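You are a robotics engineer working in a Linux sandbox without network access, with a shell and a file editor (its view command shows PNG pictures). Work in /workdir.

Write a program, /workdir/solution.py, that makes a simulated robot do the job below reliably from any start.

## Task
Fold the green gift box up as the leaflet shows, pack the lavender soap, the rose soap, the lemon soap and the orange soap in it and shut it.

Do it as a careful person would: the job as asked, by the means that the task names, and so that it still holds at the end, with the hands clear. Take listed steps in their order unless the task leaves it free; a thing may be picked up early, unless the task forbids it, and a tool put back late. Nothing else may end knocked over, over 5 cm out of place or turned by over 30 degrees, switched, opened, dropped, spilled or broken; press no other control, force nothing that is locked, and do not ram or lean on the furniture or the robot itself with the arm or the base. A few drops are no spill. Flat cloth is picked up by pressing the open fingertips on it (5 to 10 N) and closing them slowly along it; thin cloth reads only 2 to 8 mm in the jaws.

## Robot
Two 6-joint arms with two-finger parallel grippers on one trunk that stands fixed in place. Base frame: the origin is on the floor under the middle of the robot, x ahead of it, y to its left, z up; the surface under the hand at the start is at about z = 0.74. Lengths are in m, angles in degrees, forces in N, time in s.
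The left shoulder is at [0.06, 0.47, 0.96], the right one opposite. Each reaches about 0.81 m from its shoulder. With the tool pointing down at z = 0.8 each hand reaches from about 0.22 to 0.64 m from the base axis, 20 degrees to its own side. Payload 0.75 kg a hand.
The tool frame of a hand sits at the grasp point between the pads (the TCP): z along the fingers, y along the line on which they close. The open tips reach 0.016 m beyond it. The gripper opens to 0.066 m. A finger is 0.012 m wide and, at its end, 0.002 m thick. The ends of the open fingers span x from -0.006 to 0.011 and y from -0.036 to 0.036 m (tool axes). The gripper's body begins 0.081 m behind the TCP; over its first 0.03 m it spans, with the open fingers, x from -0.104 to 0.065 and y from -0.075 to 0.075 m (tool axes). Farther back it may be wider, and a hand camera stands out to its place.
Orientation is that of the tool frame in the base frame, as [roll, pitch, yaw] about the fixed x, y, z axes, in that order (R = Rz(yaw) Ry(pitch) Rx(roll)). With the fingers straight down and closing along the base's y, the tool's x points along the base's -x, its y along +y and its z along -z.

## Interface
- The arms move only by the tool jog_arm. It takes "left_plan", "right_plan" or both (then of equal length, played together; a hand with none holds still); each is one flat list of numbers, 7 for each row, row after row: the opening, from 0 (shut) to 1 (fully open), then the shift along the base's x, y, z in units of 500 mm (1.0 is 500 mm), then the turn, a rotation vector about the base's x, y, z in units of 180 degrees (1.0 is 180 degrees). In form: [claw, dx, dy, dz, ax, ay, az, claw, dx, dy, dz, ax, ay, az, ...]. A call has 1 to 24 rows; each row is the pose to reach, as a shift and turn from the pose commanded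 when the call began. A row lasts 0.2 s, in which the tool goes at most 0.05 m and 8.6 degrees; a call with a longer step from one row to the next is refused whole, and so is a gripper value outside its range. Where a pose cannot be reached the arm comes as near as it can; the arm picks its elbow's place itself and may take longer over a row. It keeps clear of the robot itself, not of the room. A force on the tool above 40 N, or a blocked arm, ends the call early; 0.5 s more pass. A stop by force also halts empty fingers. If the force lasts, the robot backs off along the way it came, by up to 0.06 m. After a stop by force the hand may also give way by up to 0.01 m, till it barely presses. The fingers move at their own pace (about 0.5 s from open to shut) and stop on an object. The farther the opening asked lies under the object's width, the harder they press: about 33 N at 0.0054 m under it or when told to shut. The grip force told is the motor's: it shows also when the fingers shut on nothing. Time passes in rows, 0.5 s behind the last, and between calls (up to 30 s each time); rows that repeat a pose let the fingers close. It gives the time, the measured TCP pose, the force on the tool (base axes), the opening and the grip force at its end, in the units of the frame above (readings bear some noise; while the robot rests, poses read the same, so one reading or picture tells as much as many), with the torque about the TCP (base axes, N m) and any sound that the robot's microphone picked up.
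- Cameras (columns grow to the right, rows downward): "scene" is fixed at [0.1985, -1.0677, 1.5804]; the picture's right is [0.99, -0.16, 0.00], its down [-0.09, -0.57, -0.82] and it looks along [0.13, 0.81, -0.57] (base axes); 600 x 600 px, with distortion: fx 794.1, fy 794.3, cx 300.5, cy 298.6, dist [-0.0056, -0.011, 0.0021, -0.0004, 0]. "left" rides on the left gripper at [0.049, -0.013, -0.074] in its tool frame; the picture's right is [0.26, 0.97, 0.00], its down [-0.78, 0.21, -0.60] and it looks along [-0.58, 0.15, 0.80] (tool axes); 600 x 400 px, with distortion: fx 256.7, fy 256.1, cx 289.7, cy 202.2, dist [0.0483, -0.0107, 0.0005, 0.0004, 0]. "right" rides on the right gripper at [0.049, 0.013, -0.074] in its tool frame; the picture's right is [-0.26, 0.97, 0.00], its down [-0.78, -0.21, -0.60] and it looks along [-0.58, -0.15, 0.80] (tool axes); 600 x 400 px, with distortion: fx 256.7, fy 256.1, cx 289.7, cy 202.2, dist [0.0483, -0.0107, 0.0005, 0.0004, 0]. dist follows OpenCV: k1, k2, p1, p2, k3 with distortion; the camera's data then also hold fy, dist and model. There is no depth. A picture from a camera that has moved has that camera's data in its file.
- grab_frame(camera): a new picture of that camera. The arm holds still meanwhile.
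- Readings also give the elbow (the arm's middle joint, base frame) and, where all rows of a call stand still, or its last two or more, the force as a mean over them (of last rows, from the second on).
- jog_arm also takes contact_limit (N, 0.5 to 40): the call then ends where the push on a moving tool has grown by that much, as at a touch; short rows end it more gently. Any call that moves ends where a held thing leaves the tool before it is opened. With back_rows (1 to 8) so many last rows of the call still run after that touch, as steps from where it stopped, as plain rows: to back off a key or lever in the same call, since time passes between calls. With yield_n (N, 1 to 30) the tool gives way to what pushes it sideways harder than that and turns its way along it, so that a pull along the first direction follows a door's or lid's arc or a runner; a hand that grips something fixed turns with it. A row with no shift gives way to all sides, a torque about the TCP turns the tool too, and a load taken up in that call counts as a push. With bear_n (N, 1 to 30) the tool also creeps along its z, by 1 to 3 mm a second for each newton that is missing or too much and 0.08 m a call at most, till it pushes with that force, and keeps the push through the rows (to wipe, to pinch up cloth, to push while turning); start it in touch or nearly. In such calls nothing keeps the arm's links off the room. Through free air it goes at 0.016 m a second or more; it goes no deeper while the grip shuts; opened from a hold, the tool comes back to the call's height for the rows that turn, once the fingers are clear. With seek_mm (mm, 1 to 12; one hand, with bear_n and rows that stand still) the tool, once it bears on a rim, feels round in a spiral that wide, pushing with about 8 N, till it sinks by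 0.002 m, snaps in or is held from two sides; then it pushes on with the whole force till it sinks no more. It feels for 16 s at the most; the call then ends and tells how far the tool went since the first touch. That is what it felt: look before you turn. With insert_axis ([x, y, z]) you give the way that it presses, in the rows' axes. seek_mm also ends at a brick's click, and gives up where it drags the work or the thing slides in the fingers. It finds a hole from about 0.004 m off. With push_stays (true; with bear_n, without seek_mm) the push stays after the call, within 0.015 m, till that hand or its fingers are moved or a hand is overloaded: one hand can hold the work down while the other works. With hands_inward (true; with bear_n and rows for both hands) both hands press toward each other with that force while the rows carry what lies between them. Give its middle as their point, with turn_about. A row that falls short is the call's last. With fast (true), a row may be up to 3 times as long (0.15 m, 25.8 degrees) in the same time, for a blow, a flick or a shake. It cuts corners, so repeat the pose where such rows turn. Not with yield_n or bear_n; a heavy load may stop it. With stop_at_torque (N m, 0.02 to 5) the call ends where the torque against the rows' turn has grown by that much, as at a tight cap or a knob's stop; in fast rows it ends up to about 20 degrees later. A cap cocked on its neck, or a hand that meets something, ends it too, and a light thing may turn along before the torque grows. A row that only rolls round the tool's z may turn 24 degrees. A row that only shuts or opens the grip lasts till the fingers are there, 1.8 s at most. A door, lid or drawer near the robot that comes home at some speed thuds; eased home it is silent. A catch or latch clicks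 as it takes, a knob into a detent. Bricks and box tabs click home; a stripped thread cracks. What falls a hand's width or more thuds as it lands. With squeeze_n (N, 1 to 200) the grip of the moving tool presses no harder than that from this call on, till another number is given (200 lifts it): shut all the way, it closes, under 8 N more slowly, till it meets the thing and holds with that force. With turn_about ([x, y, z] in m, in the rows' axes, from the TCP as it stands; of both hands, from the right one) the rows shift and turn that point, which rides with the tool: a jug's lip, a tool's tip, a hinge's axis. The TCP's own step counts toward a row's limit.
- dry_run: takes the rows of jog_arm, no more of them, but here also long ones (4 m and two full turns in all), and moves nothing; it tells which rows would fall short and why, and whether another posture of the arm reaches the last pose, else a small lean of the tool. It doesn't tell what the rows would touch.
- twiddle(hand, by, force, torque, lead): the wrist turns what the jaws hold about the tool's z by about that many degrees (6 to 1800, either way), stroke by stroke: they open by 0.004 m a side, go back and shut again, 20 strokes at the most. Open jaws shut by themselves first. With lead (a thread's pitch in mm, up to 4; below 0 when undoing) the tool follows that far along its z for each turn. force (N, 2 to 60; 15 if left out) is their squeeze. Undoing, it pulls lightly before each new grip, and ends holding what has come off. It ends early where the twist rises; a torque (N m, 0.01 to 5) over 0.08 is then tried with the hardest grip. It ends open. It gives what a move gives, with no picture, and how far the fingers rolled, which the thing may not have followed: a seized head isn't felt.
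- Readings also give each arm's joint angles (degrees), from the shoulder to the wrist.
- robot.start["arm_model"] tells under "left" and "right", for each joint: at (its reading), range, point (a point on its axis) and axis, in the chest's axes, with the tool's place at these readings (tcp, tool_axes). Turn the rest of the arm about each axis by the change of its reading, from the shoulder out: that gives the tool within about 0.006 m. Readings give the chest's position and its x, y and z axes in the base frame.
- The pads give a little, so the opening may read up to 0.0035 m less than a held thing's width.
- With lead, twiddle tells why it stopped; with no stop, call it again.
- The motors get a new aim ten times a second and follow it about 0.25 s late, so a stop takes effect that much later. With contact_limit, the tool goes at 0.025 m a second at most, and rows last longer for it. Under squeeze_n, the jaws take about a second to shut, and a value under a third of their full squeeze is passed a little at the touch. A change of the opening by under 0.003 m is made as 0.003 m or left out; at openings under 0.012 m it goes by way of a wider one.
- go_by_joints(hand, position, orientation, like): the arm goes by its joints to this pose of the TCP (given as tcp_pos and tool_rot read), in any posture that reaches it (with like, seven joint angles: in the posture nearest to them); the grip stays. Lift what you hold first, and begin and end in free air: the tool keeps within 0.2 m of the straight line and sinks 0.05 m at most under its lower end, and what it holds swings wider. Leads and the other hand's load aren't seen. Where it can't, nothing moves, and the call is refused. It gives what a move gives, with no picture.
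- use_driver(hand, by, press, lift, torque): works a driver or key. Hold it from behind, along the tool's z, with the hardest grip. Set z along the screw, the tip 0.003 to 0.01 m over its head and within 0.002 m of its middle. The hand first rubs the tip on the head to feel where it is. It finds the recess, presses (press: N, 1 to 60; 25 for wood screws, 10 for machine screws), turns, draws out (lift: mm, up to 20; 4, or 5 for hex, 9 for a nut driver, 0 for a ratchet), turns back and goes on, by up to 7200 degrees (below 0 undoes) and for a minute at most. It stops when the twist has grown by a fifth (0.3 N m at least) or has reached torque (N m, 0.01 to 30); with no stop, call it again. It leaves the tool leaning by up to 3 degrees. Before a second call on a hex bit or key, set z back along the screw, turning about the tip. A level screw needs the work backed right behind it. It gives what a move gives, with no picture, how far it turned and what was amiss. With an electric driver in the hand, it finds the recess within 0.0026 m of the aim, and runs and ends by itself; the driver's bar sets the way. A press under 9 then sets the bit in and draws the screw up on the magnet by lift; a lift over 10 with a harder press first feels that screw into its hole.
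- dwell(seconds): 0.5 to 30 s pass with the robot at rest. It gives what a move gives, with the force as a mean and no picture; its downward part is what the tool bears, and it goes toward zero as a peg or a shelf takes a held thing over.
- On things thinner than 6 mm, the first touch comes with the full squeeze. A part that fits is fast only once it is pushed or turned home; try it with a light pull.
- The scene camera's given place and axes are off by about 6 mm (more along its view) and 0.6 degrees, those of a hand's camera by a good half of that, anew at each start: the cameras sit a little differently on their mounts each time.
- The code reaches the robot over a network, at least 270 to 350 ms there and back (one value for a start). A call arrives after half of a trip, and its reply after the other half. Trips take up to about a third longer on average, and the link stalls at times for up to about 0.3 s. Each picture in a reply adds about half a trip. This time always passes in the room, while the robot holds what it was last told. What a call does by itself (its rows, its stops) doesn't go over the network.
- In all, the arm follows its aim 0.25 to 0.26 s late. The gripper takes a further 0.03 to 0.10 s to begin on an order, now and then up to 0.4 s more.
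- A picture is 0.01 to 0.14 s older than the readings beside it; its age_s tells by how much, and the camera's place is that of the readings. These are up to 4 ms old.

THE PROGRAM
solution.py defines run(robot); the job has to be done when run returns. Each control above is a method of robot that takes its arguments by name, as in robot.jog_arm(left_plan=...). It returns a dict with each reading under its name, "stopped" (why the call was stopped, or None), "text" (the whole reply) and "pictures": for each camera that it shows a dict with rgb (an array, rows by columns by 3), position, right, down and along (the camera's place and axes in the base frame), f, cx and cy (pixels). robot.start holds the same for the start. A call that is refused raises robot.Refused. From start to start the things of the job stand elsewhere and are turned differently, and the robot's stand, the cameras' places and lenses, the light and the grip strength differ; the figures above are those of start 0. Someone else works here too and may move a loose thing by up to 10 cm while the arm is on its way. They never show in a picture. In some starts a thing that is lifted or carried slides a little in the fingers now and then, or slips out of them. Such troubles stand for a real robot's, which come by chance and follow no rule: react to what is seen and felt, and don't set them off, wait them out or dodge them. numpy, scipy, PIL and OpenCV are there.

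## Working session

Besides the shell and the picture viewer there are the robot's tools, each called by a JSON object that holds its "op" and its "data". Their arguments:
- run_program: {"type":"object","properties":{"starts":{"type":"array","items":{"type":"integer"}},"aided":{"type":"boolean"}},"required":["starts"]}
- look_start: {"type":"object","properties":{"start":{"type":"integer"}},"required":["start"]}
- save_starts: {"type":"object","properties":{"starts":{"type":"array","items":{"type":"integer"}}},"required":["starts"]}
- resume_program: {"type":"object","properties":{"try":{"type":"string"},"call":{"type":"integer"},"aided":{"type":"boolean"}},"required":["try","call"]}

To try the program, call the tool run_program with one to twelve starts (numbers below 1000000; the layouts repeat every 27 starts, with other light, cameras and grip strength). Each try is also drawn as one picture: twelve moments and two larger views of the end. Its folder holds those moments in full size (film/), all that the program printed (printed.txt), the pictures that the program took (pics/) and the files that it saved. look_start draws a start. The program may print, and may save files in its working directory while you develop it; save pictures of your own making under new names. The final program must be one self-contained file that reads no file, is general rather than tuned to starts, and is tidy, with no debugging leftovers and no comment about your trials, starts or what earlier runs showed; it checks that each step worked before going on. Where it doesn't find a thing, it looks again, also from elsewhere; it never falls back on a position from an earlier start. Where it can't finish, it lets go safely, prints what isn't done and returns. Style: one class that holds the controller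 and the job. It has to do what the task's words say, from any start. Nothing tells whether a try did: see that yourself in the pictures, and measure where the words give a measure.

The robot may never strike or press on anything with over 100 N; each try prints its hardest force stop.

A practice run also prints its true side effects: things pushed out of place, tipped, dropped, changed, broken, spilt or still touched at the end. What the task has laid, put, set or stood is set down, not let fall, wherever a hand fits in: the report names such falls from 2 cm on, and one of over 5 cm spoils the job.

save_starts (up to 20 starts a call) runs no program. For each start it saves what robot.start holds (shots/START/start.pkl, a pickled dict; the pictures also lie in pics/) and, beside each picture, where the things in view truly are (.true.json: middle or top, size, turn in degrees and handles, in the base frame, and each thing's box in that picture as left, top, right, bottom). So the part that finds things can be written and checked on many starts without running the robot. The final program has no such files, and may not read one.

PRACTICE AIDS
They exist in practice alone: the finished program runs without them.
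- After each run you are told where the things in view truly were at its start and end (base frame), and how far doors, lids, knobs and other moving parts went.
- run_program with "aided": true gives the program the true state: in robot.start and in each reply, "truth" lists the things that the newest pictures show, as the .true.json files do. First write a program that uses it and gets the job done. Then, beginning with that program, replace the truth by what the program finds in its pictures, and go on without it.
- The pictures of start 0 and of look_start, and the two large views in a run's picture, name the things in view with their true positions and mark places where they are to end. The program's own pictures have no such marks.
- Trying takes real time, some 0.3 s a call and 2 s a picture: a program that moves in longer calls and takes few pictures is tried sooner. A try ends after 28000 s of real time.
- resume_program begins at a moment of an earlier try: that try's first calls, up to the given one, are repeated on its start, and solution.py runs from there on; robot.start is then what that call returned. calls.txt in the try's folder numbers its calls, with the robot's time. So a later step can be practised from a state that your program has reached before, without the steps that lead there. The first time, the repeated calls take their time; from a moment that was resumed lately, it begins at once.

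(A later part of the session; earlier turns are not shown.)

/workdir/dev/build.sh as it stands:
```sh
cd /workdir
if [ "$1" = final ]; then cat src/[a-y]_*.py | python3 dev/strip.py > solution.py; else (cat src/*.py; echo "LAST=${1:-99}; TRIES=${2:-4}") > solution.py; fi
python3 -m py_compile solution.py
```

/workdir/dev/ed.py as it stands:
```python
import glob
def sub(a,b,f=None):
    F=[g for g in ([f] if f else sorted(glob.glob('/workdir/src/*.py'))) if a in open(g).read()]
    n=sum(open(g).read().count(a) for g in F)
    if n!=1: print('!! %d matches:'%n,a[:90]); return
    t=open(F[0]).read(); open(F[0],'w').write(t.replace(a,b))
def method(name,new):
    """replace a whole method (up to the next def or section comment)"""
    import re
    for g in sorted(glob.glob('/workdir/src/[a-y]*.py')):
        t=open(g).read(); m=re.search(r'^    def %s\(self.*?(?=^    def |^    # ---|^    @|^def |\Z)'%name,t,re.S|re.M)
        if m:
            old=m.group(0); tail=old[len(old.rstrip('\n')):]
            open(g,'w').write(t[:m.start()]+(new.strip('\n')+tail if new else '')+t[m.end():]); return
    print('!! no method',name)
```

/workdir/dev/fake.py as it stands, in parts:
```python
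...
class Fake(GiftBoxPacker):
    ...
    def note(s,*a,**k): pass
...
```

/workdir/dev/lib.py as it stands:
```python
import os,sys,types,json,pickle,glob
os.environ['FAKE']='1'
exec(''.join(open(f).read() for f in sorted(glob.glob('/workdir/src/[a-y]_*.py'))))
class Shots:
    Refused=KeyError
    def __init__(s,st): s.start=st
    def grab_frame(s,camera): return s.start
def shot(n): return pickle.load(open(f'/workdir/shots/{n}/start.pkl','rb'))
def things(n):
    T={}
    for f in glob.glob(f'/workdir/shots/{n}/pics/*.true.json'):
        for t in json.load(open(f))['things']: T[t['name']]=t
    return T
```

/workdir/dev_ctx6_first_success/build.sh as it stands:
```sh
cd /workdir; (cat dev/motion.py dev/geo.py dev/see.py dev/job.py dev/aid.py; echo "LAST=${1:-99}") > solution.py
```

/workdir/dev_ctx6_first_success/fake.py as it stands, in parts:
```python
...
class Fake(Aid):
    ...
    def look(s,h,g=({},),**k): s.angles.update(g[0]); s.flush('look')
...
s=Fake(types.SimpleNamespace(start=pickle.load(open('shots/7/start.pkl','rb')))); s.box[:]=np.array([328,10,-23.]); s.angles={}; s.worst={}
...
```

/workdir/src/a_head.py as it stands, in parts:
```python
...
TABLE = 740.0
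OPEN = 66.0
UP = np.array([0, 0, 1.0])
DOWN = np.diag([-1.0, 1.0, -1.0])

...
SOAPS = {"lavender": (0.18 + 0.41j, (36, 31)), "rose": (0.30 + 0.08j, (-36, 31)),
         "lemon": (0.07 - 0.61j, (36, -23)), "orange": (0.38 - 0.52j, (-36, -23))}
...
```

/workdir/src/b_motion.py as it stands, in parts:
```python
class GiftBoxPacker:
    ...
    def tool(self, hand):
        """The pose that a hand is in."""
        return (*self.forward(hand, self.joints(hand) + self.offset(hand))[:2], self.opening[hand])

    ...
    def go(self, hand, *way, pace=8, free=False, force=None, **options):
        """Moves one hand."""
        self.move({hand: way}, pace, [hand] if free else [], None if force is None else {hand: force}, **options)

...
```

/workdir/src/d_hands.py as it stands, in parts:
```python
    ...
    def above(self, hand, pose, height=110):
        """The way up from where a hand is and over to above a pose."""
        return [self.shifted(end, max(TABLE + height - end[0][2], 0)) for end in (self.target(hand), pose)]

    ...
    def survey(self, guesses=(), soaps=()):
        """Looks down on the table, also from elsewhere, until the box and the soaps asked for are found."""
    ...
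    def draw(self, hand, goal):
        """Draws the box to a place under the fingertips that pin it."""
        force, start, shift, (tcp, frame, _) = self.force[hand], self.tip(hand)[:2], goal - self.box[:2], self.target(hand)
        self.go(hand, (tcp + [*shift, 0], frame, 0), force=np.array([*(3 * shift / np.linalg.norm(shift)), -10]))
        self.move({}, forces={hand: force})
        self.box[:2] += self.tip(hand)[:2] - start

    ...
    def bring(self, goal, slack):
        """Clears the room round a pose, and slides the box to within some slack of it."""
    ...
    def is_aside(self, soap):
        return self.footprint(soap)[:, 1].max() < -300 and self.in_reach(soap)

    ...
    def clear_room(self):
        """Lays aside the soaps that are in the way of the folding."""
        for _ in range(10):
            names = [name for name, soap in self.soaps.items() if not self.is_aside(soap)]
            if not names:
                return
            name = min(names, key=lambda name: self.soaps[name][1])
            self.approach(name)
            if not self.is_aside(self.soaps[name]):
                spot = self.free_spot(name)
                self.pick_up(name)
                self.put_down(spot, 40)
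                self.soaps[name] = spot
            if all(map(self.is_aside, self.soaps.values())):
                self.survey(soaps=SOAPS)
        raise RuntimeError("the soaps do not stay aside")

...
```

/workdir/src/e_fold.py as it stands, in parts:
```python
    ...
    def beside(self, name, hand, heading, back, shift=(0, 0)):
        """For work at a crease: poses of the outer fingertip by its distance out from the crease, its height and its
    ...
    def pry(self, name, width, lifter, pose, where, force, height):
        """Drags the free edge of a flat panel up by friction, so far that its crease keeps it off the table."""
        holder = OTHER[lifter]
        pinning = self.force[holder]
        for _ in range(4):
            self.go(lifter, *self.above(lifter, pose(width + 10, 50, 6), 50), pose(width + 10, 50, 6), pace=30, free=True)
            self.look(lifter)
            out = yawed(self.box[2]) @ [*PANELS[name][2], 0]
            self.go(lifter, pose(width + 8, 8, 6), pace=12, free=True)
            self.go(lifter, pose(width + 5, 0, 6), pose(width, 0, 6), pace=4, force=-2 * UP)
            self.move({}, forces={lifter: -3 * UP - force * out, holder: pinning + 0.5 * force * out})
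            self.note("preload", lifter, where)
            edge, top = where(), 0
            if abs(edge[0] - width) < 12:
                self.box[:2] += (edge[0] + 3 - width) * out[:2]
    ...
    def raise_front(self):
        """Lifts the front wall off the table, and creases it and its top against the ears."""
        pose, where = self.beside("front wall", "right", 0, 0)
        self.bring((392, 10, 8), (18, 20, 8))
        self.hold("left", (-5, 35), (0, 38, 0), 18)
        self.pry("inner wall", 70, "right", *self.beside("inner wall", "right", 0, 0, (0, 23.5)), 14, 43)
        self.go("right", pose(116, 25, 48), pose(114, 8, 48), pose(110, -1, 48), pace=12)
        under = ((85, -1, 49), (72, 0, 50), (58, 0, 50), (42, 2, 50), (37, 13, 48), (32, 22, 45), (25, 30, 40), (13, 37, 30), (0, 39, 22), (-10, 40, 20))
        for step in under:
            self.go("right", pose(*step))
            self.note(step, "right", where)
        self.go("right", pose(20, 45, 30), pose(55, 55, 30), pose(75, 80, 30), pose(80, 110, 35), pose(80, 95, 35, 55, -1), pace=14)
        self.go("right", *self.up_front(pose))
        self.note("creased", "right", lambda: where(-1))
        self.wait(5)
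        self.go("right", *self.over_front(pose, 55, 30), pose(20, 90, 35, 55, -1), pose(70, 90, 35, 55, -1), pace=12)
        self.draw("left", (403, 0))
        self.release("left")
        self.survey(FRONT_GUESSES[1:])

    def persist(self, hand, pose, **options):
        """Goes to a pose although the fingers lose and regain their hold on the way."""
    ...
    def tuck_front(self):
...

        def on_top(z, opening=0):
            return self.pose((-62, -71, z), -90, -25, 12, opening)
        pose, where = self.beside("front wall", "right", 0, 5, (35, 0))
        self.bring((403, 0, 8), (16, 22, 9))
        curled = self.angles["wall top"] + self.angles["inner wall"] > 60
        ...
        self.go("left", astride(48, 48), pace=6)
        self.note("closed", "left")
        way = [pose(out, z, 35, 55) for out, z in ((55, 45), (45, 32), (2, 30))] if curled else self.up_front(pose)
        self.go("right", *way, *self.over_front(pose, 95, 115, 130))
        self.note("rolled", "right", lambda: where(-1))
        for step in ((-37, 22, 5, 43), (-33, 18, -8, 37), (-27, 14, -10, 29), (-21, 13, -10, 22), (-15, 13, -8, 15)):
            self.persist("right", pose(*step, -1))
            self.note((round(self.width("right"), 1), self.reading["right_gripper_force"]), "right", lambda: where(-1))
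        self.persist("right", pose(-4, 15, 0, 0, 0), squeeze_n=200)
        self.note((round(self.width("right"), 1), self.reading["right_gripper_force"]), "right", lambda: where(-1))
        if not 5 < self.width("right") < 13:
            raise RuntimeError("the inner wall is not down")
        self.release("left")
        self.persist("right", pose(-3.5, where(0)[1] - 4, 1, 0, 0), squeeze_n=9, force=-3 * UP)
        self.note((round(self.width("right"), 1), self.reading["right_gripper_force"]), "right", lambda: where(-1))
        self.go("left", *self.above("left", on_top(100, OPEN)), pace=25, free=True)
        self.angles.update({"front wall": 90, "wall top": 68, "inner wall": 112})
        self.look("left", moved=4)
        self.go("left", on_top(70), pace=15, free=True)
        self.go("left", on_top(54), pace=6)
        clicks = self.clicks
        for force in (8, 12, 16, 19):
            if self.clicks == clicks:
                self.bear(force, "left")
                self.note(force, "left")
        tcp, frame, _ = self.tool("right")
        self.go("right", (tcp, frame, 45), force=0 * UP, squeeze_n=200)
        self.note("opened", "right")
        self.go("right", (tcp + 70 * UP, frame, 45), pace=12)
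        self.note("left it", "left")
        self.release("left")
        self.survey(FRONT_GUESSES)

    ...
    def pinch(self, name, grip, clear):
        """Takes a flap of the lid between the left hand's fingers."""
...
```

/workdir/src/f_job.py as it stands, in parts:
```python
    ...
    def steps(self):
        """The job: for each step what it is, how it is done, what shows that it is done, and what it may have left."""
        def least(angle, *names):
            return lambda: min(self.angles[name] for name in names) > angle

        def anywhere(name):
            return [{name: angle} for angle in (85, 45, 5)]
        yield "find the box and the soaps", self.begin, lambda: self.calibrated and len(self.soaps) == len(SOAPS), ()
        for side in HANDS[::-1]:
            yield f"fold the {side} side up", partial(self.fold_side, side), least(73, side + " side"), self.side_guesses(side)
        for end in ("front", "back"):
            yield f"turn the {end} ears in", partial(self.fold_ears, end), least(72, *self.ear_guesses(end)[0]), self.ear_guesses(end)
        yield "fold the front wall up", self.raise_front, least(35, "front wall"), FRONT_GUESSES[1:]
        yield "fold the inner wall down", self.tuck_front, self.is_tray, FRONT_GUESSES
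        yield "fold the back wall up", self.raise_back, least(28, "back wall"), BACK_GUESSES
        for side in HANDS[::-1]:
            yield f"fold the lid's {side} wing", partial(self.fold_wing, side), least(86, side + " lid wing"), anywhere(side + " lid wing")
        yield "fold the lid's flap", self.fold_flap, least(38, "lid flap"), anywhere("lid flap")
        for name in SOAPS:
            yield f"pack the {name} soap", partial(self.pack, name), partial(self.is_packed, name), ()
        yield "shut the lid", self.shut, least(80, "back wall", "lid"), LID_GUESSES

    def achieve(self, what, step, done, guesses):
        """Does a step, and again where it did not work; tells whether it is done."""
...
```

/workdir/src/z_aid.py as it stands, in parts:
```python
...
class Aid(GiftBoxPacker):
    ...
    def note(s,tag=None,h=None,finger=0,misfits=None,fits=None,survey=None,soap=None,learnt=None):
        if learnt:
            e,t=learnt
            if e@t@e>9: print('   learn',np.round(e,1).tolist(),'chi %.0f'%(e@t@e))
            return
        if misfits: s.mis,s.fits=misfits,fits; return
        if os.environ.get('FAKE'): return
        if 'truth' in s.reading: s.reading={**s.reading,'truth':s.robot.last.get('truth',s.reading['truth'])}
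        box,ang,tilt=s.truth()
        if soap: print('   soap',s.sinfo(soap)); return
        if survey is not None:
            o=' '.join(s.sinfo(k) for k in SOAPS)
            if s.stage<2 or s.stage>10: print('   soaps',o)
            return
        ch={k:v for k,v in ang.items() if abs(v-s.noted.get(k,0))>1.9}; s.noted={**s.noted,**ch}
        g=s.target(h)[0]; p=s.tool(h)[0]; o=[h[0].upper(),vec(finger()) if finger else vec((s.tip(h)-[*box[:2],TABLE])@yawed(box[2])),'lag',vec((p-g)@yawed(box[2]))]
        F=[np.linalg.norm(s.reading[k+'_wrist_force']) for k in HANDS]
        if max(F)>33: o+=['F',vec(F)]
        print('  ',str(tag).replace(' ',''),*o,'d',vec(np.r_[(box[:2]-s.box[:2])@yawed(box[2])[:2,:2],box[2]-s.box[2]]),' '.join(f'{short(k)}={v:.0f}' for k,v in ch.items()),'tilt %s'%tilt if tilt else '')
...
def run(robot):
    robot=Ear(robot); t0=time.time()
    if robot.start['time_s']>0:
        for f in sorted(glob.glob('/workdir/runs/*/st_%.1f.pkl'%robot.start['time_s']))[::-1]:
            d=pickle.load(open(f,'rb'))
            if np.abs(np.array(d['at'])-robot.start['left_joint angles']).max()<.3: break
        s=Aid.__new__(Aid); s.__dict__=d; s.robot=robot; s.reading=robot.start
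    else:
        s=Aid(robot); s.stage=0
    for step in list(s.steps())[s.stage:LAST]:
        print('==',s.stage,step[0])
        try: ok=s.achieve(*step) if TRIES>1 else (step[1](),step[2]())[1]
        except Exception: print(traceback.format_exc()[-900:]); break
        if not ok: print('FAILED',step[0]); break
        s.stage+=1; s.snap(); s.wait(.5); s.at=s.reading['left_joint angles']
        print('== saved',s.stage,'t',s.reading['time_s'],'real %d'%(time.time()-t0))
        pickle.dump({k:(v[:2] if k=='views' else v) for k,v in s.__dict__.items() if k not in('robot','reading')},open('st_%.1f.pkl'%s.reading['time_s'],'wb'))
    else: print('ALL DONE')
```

```bash
cd /workdir && cat > dev/x.py <<'EOF'
exec(open('dev/ed.py').read())
sub('''self.pose((-62, -71, z), -90, -25, 12, opening)
        pose, where = self.beside("front wall", "right", 0, 5, (35, 0))
        self.bring((403, 0, 8), (16, 22, 9))''','''self.pose((-62, -71, z), -90, -26, 20, opening)
        (pose, where), (pinch, _) = (self.beside("front wall", "right", 0, back, (45, 0)) for back in (8, 0))
        self.bring((402, -10, 8), (14, 16, 9))''')
sub('self.draw("left", (403, 0))','self.draw("left", (402, -10))')
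sub('''self.persist("right", pose(-4, 15, 0, 0, 0), squeeze_n=200)''','''self.persist("right", pinch(-4, 15, 0, 0, 0), squeeze_n=200)''')
sub('''pose(-3.5, where(0)[1] - 4, 1, 0, 0)''','''pinch(-3.5, where(0)[1] - 4, 2, 0, 0)''')
sub('''        tcp, frame, _ = self.tool("right")
        self.go("right", (tcp, frame, 45), force=0 * UP, squeeze_n=200)
        self.note("opened", "right")
        self.go("right", (tcp + 70 * UP, frame, 45), pace=12)
''','''        self.go("right", pinch(-4, 22, 2, 45, 0), force=0 * UP, squeeze_n=200)
        self.note("opened", "right")
        self.go("right", pinch(-1, 40, 12, 45, 0), pinch(4, 66, 20, 45, 0), pinch(40, 90, 20, 45, 0), pace=12)
''')
EOF
python3 dev/x.py; python3 dev/fake.py 5 2>&1 | head -4; sh dev/build.sh 7 1
```

```text
== fold the front wall up
    {'hh': (30, 'raise_front', 968), 'lbody': (19, 'draw', 695), 'lj5': (24, 'raise_front', 963), 'rbody': (24, 'raise_front', 968)}
== fold the inner wall down
    {'hh': (1, 'tuck_front', 1021), 'lj5': (15, 'tuck_front', 1021), 'rbody': (1, 'persist', 983), 'llim': (21, 1, 'tuck_front', 1025), 'rlim': (12, 1, 'persist', 983)}
```

```bash
cd /workdir && cat src/[a-y]_*.py | sed -n '1021p'; python3 - <<'EOF'
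exec(open('dev/ed.py').read())
sub('''        self.go("left", *self.above("left", on_top(100, OPEN)), pace=25, free=True)
        self.angles.update({"front wall": 90, "wall top": 68, "inner wall": 112})
        self.look("left", moved=4)
        self.go("left", on_top(70), pace=15, free=True)
''','''        over = self.pose((-85, 10, 100), -90, -26, 30, OPEN)
        self.go("left", over, pace=25, free=True)
        self.angles.update({"front wall": 90, "wall top": 68, "inner wall": 112})
        self.look("left", moved=4)
        self.go("left", self.pose((-80, -45, 72), -90, -26, 20), on_top(62), pace=15, free=True)
''')
sub("def on_top(z, opening=0):\n            return self.pose((-62, -71, z), -90, -26, 20, opening)","def on_top(z):\n            return self.pose((-62, -71, z), -90, -26, 20)")
sub('''        over = self.pose((-85, 10, 100), -90, -26, 30, OPEN)
        self.go("left", over, pace=25, free=True)
''','''        self.go("left", self.pose((-60, -10, 95), -90, -20, 30, OPEN), pace=25, free=True)
''')
EOF
python3 dev/fake.py 6 2>&1 | head -2
```

```text
        self.go("left", *self.above("left", on_top(100, OPEN)), pace=25, free=True)
== fold the inner wall down
    {'hh': (22, 'tuck_front', 1033), 'lj5': (14, 'tuck_front', 1021), 'rbody': (1, 'persist', 983), 'llim': (21, 1, 'tuck_front', 1025), 'rlim': (12, 1, 'persist', 983)}
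```

```bash
cd /workdir && python3 - <<'EOF'
exec(open('dev/ed.py').read())
sub("OPEN = 66.0\n","OPEN = 66.0\nTRIES = 8\n")
sub('''        for _ in range(4):
            try:
                step()''','''        for _ in range(TRIES):
            try:
                step()''')
sub("try: ok=s.achieve(*step) if TRIES>1 else (step[1](),step[2]())[1]","try: ok=s.achieve(*step)")
sub('''        for _ in range(10):
            names = [name for name, soap in self.soaps.items() if not self.is_aside(soap)]''','''        for _ in range(10):
            if len(self.soaps) < len(SOAPS):
                self.survey(soaps=SOAPS)
            names = [name for name, soap in self.soaps.items() if not self.is_aside(soap)]''')
sub('''        yield "find the box and the soaps", self.begin, lambda: self.calibrated and len(self.soaps) == len(SOAPS), ()
''','''        yield "find the box and the soaps", self.begin, lambda: self.calibrated and len(self.soaps) == len(SOAPS), ()
        yield "lay the soaps aside", self.clear_room, lambda: sum(map(self.is_aside, self.soaps.values())) == len(SOAPS), ()
''')
sub("if s.stage<2 or s.stage>10","if s.stage<2 or s.stage>11")
EOF
sh dev/build.sh 99 3; python3 dev/fake.py 17 | tail -1
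```

```text
(no output)
```

{"op": "run_program", "data": {"starts": [5,7,13,19,24,26], "aided": true}}

```text
start 5: the program ran to its end; ended at 1116 s after 515 calls; force stops 0; side effects: none; picture: runs/058_start5/film.png
truly, at the start (base frame, m): green gift box middle [0.38, 0.206, 0.741], turned -3.0 degrees; lavender soap middle [0.336, -0.124, 0.749], turned 105.0 degrees; green gift box inside top [0.38, 0.207, 0.743], turned -3.0 degrees; rose soap middle [0.503, -0.165, 0.749], turned -127.0 degrees; lemon soap middle [0.514, 0.031, 0.749], turned 11.0 degrees; orange soap middle [0.521, -0.043, 0.749], turned 28.0 degrees; green gift box inner wall middle [0.372, 0.051, 0.741], turned to 0.0 degrees (shut 90.0, open 0.0); green gift box wall top middle [0.373, 0.078, 0.741], turned to -0.0 degrees (shut 90.0, open 0.0); green gift box left side middle [0.269, 0.211, 0.741], turned to 0.0 degrees (shut 90.0, open 0.0); green gift box left front ear middle [0.264, 0.109, 0.741], turned to -0.0 degrees (shut 90.0, open 0.0); green gift box front wall middle [0.375, 0.105, 0.741], turned to -0.0 degrees (shut 90.0, open 0.0); green gift box left back ear middle [0.275, 0.311, 0.741], turned to 0.0 degrees (shut 90.0, open 0.0); green gift box back wall middle [0.385, 0.306, 0.741], turned to -0.0 degrees (shut 90.0, open 0.0); green gift box right front ear middle [0.485, 0.098, 0.741], turned to -0.0 degrees (shut 90.0, open 0.0); green gift box right side middle [0.49, 0.2, 0.741], turned to 0.0 degrees (shut 90.0, open 0.0); green gift box right back ear middle [0.495, 0.3, 0.741], turned to 0.0 degrees (shut 90.0, open 0.0)
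truly, at the end (base frame, m): green gift box middle [0.424, -0.259, 0.744], turned 26.0 degrees; lavender soap middle [0.434, -0.201, 0.753], turned -154.0 degrees; green gift box inside top [0.423, -0.258, 0.745], turned 26.0 degrees; rose soap middle [0.323, -0.014, 0.757], turned -172.0 degrees; lemon soap middle [0.538, -0.354, 0.749], turned 0.0 degrees; orange soap middle [0.466, -0.359, 0.749], turned 7.0 degrees; green gift box right lid wing middle [0.411, -0.044, 0.765], turned to 86.5 degrees (shut 90.0, open 0.0); green gift box left lid wing middle [0.262, -0.117, 0.765], turned to 88.6 degrees (shut 90.0, open 0.0); green gift box lid middle [0.338, -0.084, 0.747], turned to -17.0 degrees (shut 90.0, open 0.0); green gift box right back ear middle [0.444, -0.164, 0.766], turned to 84.0 degrees (shut 90.0, open 0.0); green gift box lid flap middle [0.299, -0.003, 0.747], turned to 21.3 degrees (shut 90.0, open 0.0); green gift box back wall middle [0.38, -0.169, 0.747], turned to 14.4 degrees (shut 90.0, open 0.0); green gift box left back ear middle [0.337, -0.219, 0.766], turned to 88.1 degrees (shut 90.0, open 0.0); green gift box right side middle [0.502, -0.221, 0.768], turned to 89.8 degrees (shut 90.0, open 0.0); green gift box left side middle [0.345, -0.297, 0.768], turned to 88.7 degrees (shut 90.0, open 0.0); green gift box wall top middle [0.456, -0.324, 0.795], turned to 76.3 degrees (shut 90.0, open 0.0)
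truly, parts that move: green gift box inner wall turns from 90 (shut) to 0 (open) degrees: 0 at the start, -1.3 to 109.9 on the way, 102.6 at the end; green gift box wall top turns from 90 (shut) to 0 (open) degrees: -0 at the start, -0.1 to 84.1 on the way, 76.3 at the end; green gift box left side turns from 90 (shut) to 0 (open) degrees: 0 at the start, 0 to 138.3 on the way, 88.7 at the end; green gift box left front ear turns from 90 (shut) to 0 (open) degrees: -0 at the start, -7.8 to 140.5 on the way, 89.6 at the end; green gift box front wall turns from 90 (shut) to 0 (open) degrees: -0 at the start, -0 to 91.6 on the way, 89.6 at the end; green gift box left back ear turns from 90 (shut) to 0 (open) degrees: 0 at the start, -7.8 to 148.2 on the way, 88.1 at the end; green gift box back wall turns from 90 (shut) to 0 (open) degrees: -0 at the start, -1 to 84.7 on the way, 14.4 at the end; green gift box right front ear turns from 90 (shut) to 0 (open) degrees: -0 at the start, -8.2 to 147.5 on the way, 89.6 at the end

start 7: the program ran to its end; ended at 841 s after 357 calls; force stops 1, the hardest at 40 N; side effects: wr gift front is still touched; wr gift inner is still touched; wr gift left dust is still touched; picture: runs/058_start7/film.png
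truly, at the start (base frame, m): green gift box middle [0.328, 0.01, 0.741], turned -23.0 degrees; lavender soap middle [0.302, -0.336, 0.749], turned -40.0 degrees; green gift box inside top [0.329, 0.012, 0.743], turned -23.0 degrees; rose soap middle [0.541, -0.19, 0.749], turned -144.0 degrees; lemon soap middle [0.372, -0.245, 0.749], turned -47.0 degrees; orange soap middle [0.435, -0.343, 0.749], turned -50.0 degrees; green gift box left side middle [0.227, 0.054, 0.741], turned to 0.0 degrees (shut 90.0, open 0.0); green gift box front wall middle [0.288, -0.082, 0.741], turned to -0.0 degrees (shut 90.0, open 0.0); green gift box wall top middle [0.278, -0.108, 0.741], turned to -0.0 degrees (shut 90.0, open 0.0); green gift box back wall middle [0.368, 0.103, 0.741], turned to -0.0 degrees (shut 90.0, open 0.0); green gift box inner wall middle [0.267, -0.132, 0.741], turned to 0.0 degrees (shut 90.0, open 0.0); green gift box right side middle [0.43, -0.034, 0.741], turned to 0.0 degrees (shut 90.0, open 0.0); green gift box left back ear middle [0.267, 0.146, 0.741], turned to 0.0 degrees (shut 90.0, open 0.0); green gift box right front ear middle [0.389, -0.128, 0.741], turned to -0.0 degrees (shut 90.0, open 0.0); green gift box right back ear middle [0.47, 0.058, 0.741], turned to 0.0 degrees (shut 90.0, open 0.0); green gift box lid middle [0.406, 0.19, 0.741], turned to 0.0 degrees (shut 90.0, open 0.0)
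truly, at the end (base frame, m): green gift box middle [0.323, 0.039, 0.746], turned 12.0 degrees; lavender soap middle [0.314, -0.355, 0.749], turned -1.0 degrees; green gift box inside top [0.323, 0.041, 0.748], turned 12.0 degrees; rose soap middle [0.596, -0.361, 0.749], turned 179.0 degrees; lemon soap middle [0.513, -0.359, 0.749], turned -1.0 degrees; orange soap middle [0.435, -0.343, 0.749], turned -50.0 degrees; green gift box inner wall middle [0.338, -0.03, 0.772], turned to 101.5 degrees (shut 90.0, open 0.0); green gift box wall top middle [0.339, -0.033, 0.795], turned to 78.9 degrees (shut 90.0, open 0.0); green gift box front wall middle [0.34, -0.036, 0.77], turned to 89.7 degrees (shut 90.0, open 0.0); green gift box right front ear middle [0.395, -0.02, 0.77], turned to 89.6 degrees (shut 90.0, open 0.0); green gift box right lid wing middle [0.372, 0.212, 0.84], turned to 85.2 degrees (shut 90.0, open 0.0); green gift box lid flap middle [0.273, 0.272, 0.881], turned to 0.4 degrees (shut 90.0, open 0.0); green gift box right side middle [0.408, 0.057, 0.77], turned to 90.2 degrees (shut 90.0, open 0.0); green gift box left side middle [0.239, 0.021, 0.771], turned to 90.0 degrees (shut 90.0, open 0.0); green gift box lid middle [0.288, 0.203, 0.824], turned to -4.9 degrees (shut 90.0, open 0.0); green gift box right back ear middle [0.366, 0.124, 0.77], turned to 89.0 degrees (shut 90.0, open 0.0)
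truly, parts that move: green gift box left side turns from 90 (shut) to 0 (open) degrees: 0 at the start, 0 to 139.2 on the way, 90 at the end; green gift box front wall turns from 90 (shut) to 0 (open) degrees: -0 at the start, -0 to 92.2 on the way, 89.7 at the end; green gift box wall top turns from 90 (shut) to 0 (open) degrees: -0 at the start, -0.1 to 88.6 on the way, 78.9 at the end; green gift box back wall turns from 90 (shut) to 0 (open) degrees: -0 at the start, -1 to 84.5 on the way, 53.4 at the end; green gift box inner wall turns from 90 (shut) to 0 (open) degrees: 0 at the start, -1.5 to 110.7 on the way, 101.5 at the end; green gift box right side turns from 90 (shut) to 0 (open) degrees: 0 at the start, 0 to 138.3 on the way, 90.2 at the end; green gift box left back ear turns from 90 (shut) to 0 (open) degrees: 0 at the start, -9.8 to 148.8 on the way, 87.8 at the end; green gift box right front ear turns from 90 (shut) to 0 (open) degrees: -0 at the start, -7.8 to 146.1 on the way, 89.6 at the end

start 13: the program ran to its end; ended at 923 s after 427 calls; force stops 2, the hardest at 45 N; side effects: none; picture: runs/058_start13/film.png
truly, at the start (base frame, m): green gift box middle [0.327, 0.121, 0.741], turned 9.0 degrees; lavender soap middle [0.442, -0.195, 0.749], turned -93.0 degrees; green gift box inside top [0.326, 0.123, 0.743], turned 9.0 degrees; rose soap middle [0.434, -0.124, 0.749], turned 5.0 degrees; lemon soap middle [0.342, -0.164, 0.749], turned 74.0 degrees; orange soap middle [0.606, -0.077, 0.749], turned 145.0 degrees; green gift box right side middle [0.436, 0.138, 0.741], turned to 0.0 degrees (shut 90.0, open 0.0); green gift box right back ear middle [0.42, 0.237, 0.741], turned to 0.0 degrees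 (shut 90.0, open 0.0); green gift box back wall middle [0.311, 0.22, 0.741], turned to -0.0 degrees (shut 90.0, open 0.0); green gift box right front ear middle [0.452, 0.037, 0.741], turned to -0.0 degrees (shut 90.0, open 0.0); green gift box front wall middle [0.342, 0.021, 0.741], turned to -0.0 degrees (shut 90.0, open 0.0); green gift box wall top middle [0.346, -0.006, 0.741], turned to -0.0 degrees (shut 90.0, open 0.0); green gift box left side middle [0.217, 0.104, 0.741], turned to 0.0 degrees (shut 90.0, open 0.0); green gift box inner wall middle [0.351, -0.032, 0.741], turned to 0.0 degrees (shut 90.0, open 0.0); green gift box left back ear middle [0.202, 0.203, 0.741], turned to 0.0 degrees (shut 90.0, open 0.0); green gift box right lid wing middle [0.395, 0.333, 0.741], turned to 0.0 degrees (shut 90.0, open 0.0)
truly, at the end (base frame, m): green gift box middle [0.324, 0.047, 0.741], turned 8.0 degrees; lavender soap middle [0.302, -0.342, 0.749], turned -178.0 degrees; green gift box inside top [0.324, 0.049, 0.743], turned 8.0 degrees; rose soap middle [0.459, -0.337, 0.749], turned 1.0 degrees; lemon soap middle [0.382, -0.34, 0.749], turned 1.0 degrees; orange soap middle [0.539, -0.333, 0.749], turned -180.0 degrees; green gift box lid flap middle [0.289, 0.295, 0.86], turned to -0.4 degrees (shut 90.0, open 0.0); green gift box lid middle [0.3, 0.221, 0.809], turned to -0.8 degrees (shut 90.0, open 0.0); green gift box right lid wing middle [0.395, 0.23, 0.821], turned to 41.3 degrees (shut 90.0, open 0.0); green gift box left lid wing middle [0.2, 0.209, 0.811], turned to 1.4 degrees (shut 90.0, open 0.0); green gift box wall top middle [0.334, -0.026, 0.79], turned to 75.2 degrees (shut 90.0, open 0.0); green gift box back wall middle [0.311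, 0.143, 0.755], turned to 34.9 degrees (shut 90.0, open 0.0); green gift box right back ear middle [0.373, 0.128, 0.766], turned to 89.2 degrees (shut 90.0, open 0.0); green gift box front wall middle [0.335, -0.029, 0.766], turned to 89.6 degrees (shut 90.0, open 0.0); green gift box inner wall middle [0.334, -0.022, 0.768], turned to 103.7 degrees (shut 90.0, open 0.0); green gift box left front ear middle [0.277, -0.034, 0.766], turned to 89.6 degrees (shut 90.0, open 0.0)
truly, parts that move: green gift box right side turns from 90 (shut) to 0 (open) degrees: 0 at the start, 0 to 140 on the way, 89.5 at the end; green gift box right back ear turns from 90 (shut) to 0 (open) degrees: 0 at the start, -11.4 to 151.4 on the way, 89.2 at the end; green gift box back wall turns from 90 (shut) to 0 (open) degrees: -0 at the start, -1 to 84.8 on the way, 34.9 at the end; green gift box right front ear turns from 90 (shut) to 0 (open) degrees: -0 at the start, -11.4 to 146.1 on the way, 89.6 at the end; green gift box front wall turns from 90 (shut) to 0 (open) degrees: -0 at the start, -0 to 92 on the way, 89.6 at the end; green gift box wall top turns from 90 (shut) to 0 (open) degrees: -0 at the start, -0.1 to 80.9 on the way, 75.2 at the end; green gift box left side turns from 90 (shut) to 0 (open) degrees: 0 at the start, 0 to 138.4 on the way, 88.8 at the end; green gift box inner wall turns from 90 (shut) to 0 (open) degrees: 0 at the start, -1.5 to 110.7 on the way, 103.7 at the end

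start 19: the program ran to its end; ended at 1143 s after 533 calls; force stops 0; side effects: none; picture: runs/058_start19/film.png
truly, at the start (base frame, m): green gift box middle [0.345, 0.166, 0.741], turned -2.0 degrees; lavender soap middle [0.536, 0.134, 0.749], turned -84.0 degrees; green gift box inside top [0.345, 0.168, 0.743], turned -2.0 degrees; rose soap middle [0.415, -0.177, 0.749], turned -42.0 degrees; lemon soap middle [0.563, -0.061, 0.749], turned -87.0 degrees; orange soap middle [0.537, -0.212, 0.749], turned -148.0 degrees; green gift box left side middle [0.234, 0.17, 0.741], turned to -0.0 degrees (shut 90.0, open 0.0); green gift box back wall middle [0.349, 0.267, 0.741], turned to -0.0 degrees (shut 90.0, open 0.0); green gift box front wall middle [0.341, 0.065, 0.741], turned to -0.0 degrees (shut 90.0, open 0.0); green gift box left back ear middle [0.238, 0.27, 0.741], turned to 0.0 degrees (shut 90.0, open 0.0); green gift box wall top middle [0.34, 0.038, 0.741], turned to -0.0 degrees (shut 90.0, open 0.0); green gift box left front ear middle [0.23, 0.068, 0.741], turned to -0.0 degrees (shut 90.0, open 0.0); green gift box right side middle [0.455, 0.162, 0.741], turned to 0.0 degrees (shut 90.0, open 0.0); green gift box inner wall middle [0.339, 0.011, 0.741], turned to 0.0 degrees (shut 90.0, open 0.0); green gift box right back ear middle [0.459, 0.262, 0.741], turned to 0.0 degrees (shut 90.0, open 0.0); green gift box right front ear middle [0.451, 0.059, 0.741], turned to -0.0 degrees (shut 90.0, open 0.0)
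truly, at the end (base frame, m): green gift box middle [0.42, -0.228, 0.767], turned 24.0 degrees; lavender soap middle [0.426, -0.165, 0.758], turned -158.0 degrees; green gift box inside top [0.419, -0.227, 0.768], turned 24.0 degrees; rose soap middle [0.321, -0.011, 0.753], turned 12.0 degrees; lemon soap middle [0.459, -0.355, 0.749], turned -1.0 degrees; orange soap middle [0.303, -0.351, 0.749], turned 179.0 degrees; green gift box left lid wing middle [0.265, -0.083, 0.762], turned to 86.6 degrees (shut 90.0, open 0.0); green gift box left back ear middle [0.334, -0.182, 0.766], turned to 89.9 degrees (shut 90.0, open 0.0); green gift box right lid wing middle [0.417, -0.016, 0.762], turned to 87.6 degrees (shut 90.0, open 0.0); green gift box right back ear middle [0.443, -0.131, 0.764], turned to 82.9 degrees (shut 90.0, open 0.0); green gift box lid middle [0.343, -0.053, 0.743], turned to -6.6 degrees (shut 90.0, open 0.0); green gift box back wall middle [0.381, -0.14, 0.743], turned to 24.4 degrees (shut 90.0, open 0.0); green gift box wall top middle [0.441, -0.277, 0.837], turned to 79.1 degrees (shut 90.0, open 0.0); green gift box left side middle [0.337, -0.256, 0.79], turned to 88.8 degrees (shut 90.0, open 0.0); green gift box lid flap middle [0.308, 0.028, 0.752], turned to 33.4 degrees (shut 90.0, open 0.0); green gift box right side middle [0.496, -0.186, 0.79], turned to 89.6 degrees (shut 90.0, open 0.0)
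truly, parts that move: green gift box left side turns from 90 (shut) to 0 (open) degrees: -0 at the start, -0 to 141.2 on the way, 88.8 at the end; green gift box back wall turns from 90 (shut) to 0 (open) degrees: -0 at the start, -1 to 83.6 on the way, 24.4 at the end; green gift box front wall turns from 90 (shut) to 0 (open) degrees: -0 at the start, -0 to 91.5 on the way, 89.5 at the end; green gift box left back ear turns from 90 (shut) to 0 (open) degrees: 0 at the start, -13.8 to 151.2 on the way, 89.9 at the end; green gift box wall top turns from 90 (shut) to 0 (open) degrees: -0 at the start, -0.1 to 87.6 on the way, 79.1 at the end; green gift box left front ear turns from 90 (shut) to 0 (open) degrees: -0 at the start, -13.8 to 141.7 on the way, 89.6 at the end; green gift box right side turns from 90 (shut) to 0 (open) degrees: 0 at the start, 0 to 139.1 on the way, 89.6 at the end; green gift box inner wall turns from 90 (shut) to 0 (open) degrees: 0 at the start, -1.3 to 109.2 on the way, 99.9 at the end

start 24: the program ran to its end; ended at 994 s after 449 calls; force stops 1, the hardest at 40 N; side effects: none; picture: runs/058_start24/film.png
truly, at the start (base frame, m): green gift box middle [0.361, 0.116, 0.741], turned 0.0 degrees; lavender soap middle [0.313, -0.154, 0.749], turned -79.0 degrees; green gift box inside top [0.361, 0.117, 0.743], turned 0.0 degrees; rose soap middle [0.366, -0.28, 0.749], turned -150.0 degrees; lemon soap middle [0.471, -0.175, 0.749], turned 2.0 degrees; orange soap middle [0.49, -0.354, 0.749], turned 103.0 degrees; green gift box front wall middle [0.361, 0.015, 0.741], turned to -0.0 degrees (shut 90.0, open 0.0); green gift box wall top middle [0.361, -0.012, 0.741], turned to -0.0 degrees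 (shut 90.0, open 0.0); green gift box inner wall middle [0.361, -0.039, 0.741], turned to 0.0 degrees (shut 90.0, open 0.0); green gift box left front ear middle [0.25, 0.013, 0.741], turned to -0.0 degrees (shut 90.0, open 0.0); green gift box right front ear middle [0.471, 0.014, 0.741], turned to -0.0 degrees (shut 90.0, open 0.0); green gift box left side middle [0.25, 0.116, 0.741], turned to 0.0 degrees (shut 90.0, open 0.0); green gift box right side middle [0.471, 0.116, 0.741], turned to 0.0 degrees (shut 90.0, open 0.0); green gift box back wall middle [0.36, 0.217, 0.741], turned to -0.0 degrees (shut 90.0, open 0.0); green gift box left back ear middle [0.25, 0.216, 0.741], turned to 0.0 degrees (shut 90.0, open 0.0); leaflet middle [0.633, 0.138, 0.873], turned -87.0 degrees
truly, at the end (base frame, m): green gift box middle [0.294, 0.062, 0.741], turned -36.0 degrees; lavender soap middle [0.574, -0.353, 0.749], turned 0.0 degrees; green gift box inside top [0.295, 0.063, 0.743], turned -36.0 degrees; rose soap middle [0.296, -0.347, 0.749], turned 180.0 degrees; lemon soap middle [0.378, -0.349, 0.749], turned 0.0 degrees; orange soap middle [0.49, -0.354, 0.749], turned 103.0 degrees; green gift box left lid wing middle [0.324, 0.272, 0.79], turned to -30.8 degrees (shut 90.0, open 0.0); green gift box lid flap middle [0.449, 0.278, 0.833], turned to 0.5 degrees (shut 90.0, open 0.0); green gift box lid middle [0.4, 0.21, 0.798], turned to -12.6 degrees (shut 90.0, open 0.0); green gift box right lid wing middle [0.463, 0.159, 0.816], turned to 94.0 degrees (shut 90.0, open 0.0); green gift box left back ear middle [0.289, 0.157, 0.766], turned to 87.1 degrees (shut 90.0, open 0.0); green gift box back wall middle [0.35, 0.14, 0.756], turned to 35.6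 degrees (shut 90.0, open 0.0); green gift box left side middle [0.224, 0.112, 0.766], turned to 88.9 degrees (shut 90.0, open 0.0); green gift box right back ear middle [0.386, 0.087, 0.766], turned to 88.4 degrees (shut 90.0, open 0.0); green gift box wall top middle [0.252, 0.002, 0.79], turned to 79.5 degrees (shut 90.0, open 0.0); green gift box right side middle [0.365, 0.011, 0.766], turned to 89.0 degrees (shut 90.0, open 0.0)
truly, parts that move: green gift box front wall turns from 90 (shut) to 0 (open) degrees: -0 at the start, -0 to 92.7 on the way, 89.5 at the end; green gift box wall top turns from 90 (shut) to 0 (open) degrees: -0 at the start, -0.1 to 84.8 on the way, 79.5 at the end; green gift box inner wall turns from 90 (shut) to 0 (open) degrees: 0 at the start, -0.2 to 108.3 on the way, 99.5 at the end; green gift box left front ear turns from 90 (shut) to 0 (open) degrees: -0 at the start, -4.9 to 143.7 on the way, 89.6 at the end; green gift box right front ear turns from 90 (shut) to 0 (open) degrees: -0 at the start, -8.3 to 148.6 on the way, 89.7 at the end; green gift box left side turns from 90 (shut) to 0 (open) degrees: 0 at the start, 0 to 136.9 on the way, 88.9 at the end; green gift box right side turns from 90 (shut) to 0 (open) degrees: 0 at the start, 0 to 138.5 on the way, 89 at the end; green gift box back wall turns from 90 (shut) to 0 (open) degrees: -0 at the start, -1 to 84 on the way, 35.6 at the end

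start 26: the program ran to its end; ended at 857 s after 419 calls; force stops 1, the hardest at 50 N; side effects: none; picture: runs/058_start26/film.png
truly, at the start (base frame, m): green gift box middle [0.277, 0.118, 0.741], turned -23.0 degrees; lavender soap middle [0.579, -0.106, 0.749], turned -163.0 degrees; green gift box inside top [0.278, 0.119, 0.743], turned -23.0 degrees; rose soap middle [0.371, -0.191, 0.749], turned 23.0 degrees; lemon soap middle [0.365, -0.102, 0.749], turned 25.0 degrees; orange soap middle [0.281, -0.127, 0.749], turned -74.0 degrees; green gift box right back ear middle [0.418, 0.167, 0.741], turned to 0.0 degrees (shut 90.0, open 0.0); green gift box right side middle [0.379, 0.074, 0.741], turned to 0.0 degrees (shut 90.0, open 0.0); green gift box back wall middle [0.317, 0.211, 0.741], turned to -0.0 degrees (shut 90.0, open 0.0); green gift box right lid wing middle [0.448, 0.262, 0.741], turned to 0.0 degrees (shut 90.0, open 0.0); green gift box lid middle [0.354, 0.298, 0.741], turned to 0.0 degrees (shut 90.0, open 0.0); green gift box right front ear middle [0.339, -0.02, 0.741], turned to -0.0 degrees (shut 90.0, open 0.0); leaflet middle [0.648, 0.253, 0.873], turned -84.0 degrees; green gift box front wall middle [0.238, 0.025, 0.741], turned to -0.0 degrees (shut 90.0, open 0.0); green gift box left back ear middle [0.215, 0.253, 0.741], turned to 0.0 degrees (shut 90.0, open 0.0); green gift box wall top middle [0.227, 0.0, 0.741], turned to -0.0 degrees (shut 90.0, open 0.0)
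truly, at the end (base frame, m): green gift box middle [0.405, -0.007, 0.742], turned 12.0 degrees; lavender soap middle [0.467, -0.349, 0.749], turned 179.0 degrees; green gift box inside top [0.404, -0.005, 0.743], turned 12.0 degrees; rose soap middle [0.302, -0.349, 0.749], turned 0.0 degrees; lemon soap middle [0.545, -0.349, 0.749], turned 0.0 degrees; orange soap middle [0.383, -0.351, 0.749], turned 0.0 degrees; green gift box inner wall middle [0.422, -0.088, 0.795], turned to 68.4 degrees (shut 90.0, open 0.0); green gift box wall top middle [0.427, -0.11, 0.783], turned to 37.6 degrees (shut 90.0, open 0.0); green gift box left front ear middle [0.361, -0.094, 0.769], turned to 84.0 degrees (shut 90.0, open 0.0); green gift box lid flap middle [0.344, 0.274, 0.742], turned to 0.6 degrees (shut 90.0, open 0.0); green gift box front wall middle [0.424, -0.096, 0.761], turned to 52.8 degrees (shut 90.0, open 0.0); green gift box lid middle [0.363, 0.185, 0.741], turned to 0.1 degrees (shut 90.0, open 0.0); green gift box left side middle [0.317, -0.026, 0.765], turned to 81.7 degrees (shut 90.0, open 0.0); green gift box left lid wing middle [0.265, 0.167, 0.742], turned to 0.5 degrees (shut 90.0, open 0.0); green gift box right front ear middle [0.479, -0.066, 0.769], turned to 88.0 degrees (shut 90.0, open 0.0); green gift box left back ear middle [0.324, 0.06, 0.769], turned to 71.6 degrees (shut 90.0, open 0.0)
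truly, parts that move: green gift box right back ear turns from 90 (shut) to 0 (open) degrees: 0 at the start, -10 to 150.3 on the way, 72.3 at the end; green gift box right side turns from 90 (shut) to 0 (open) degrees: 0 at the start, 0 to 139.3 on the way, 83.4 at the end; green gift box back wall turns from 90 (shut) to 0 (open) degrees: -0 at the start, -1.4 to 4.1 on the way, -0.1 at the end; green gift box right lid wing turns from 90 (shut) to 0 (open) degrees: 0 at the start, 0 to 1.2 on the way, 1.2 at the end; green gift box lid turns from 90 (shut) to 0 (open) degrees: 0 at the start, 0 to 0.2 on the way, 0.1 at the end; green gift box right front ear turns from 90 (shut) to 0 (open) degrees: -0 at the start, -10 to 149.5 on the way, 88 at the end; green gift box front wall turns from 90 (shut) to 0 (open) degrees: -0 at the start, -0 to 92.2 on the way, 52.8 at the end; green gift box left back ear turns from 90 (shut) to 0 (open) degrees: 0 at the start, -4.6 to 149 on the way, 71.6 at the end
```

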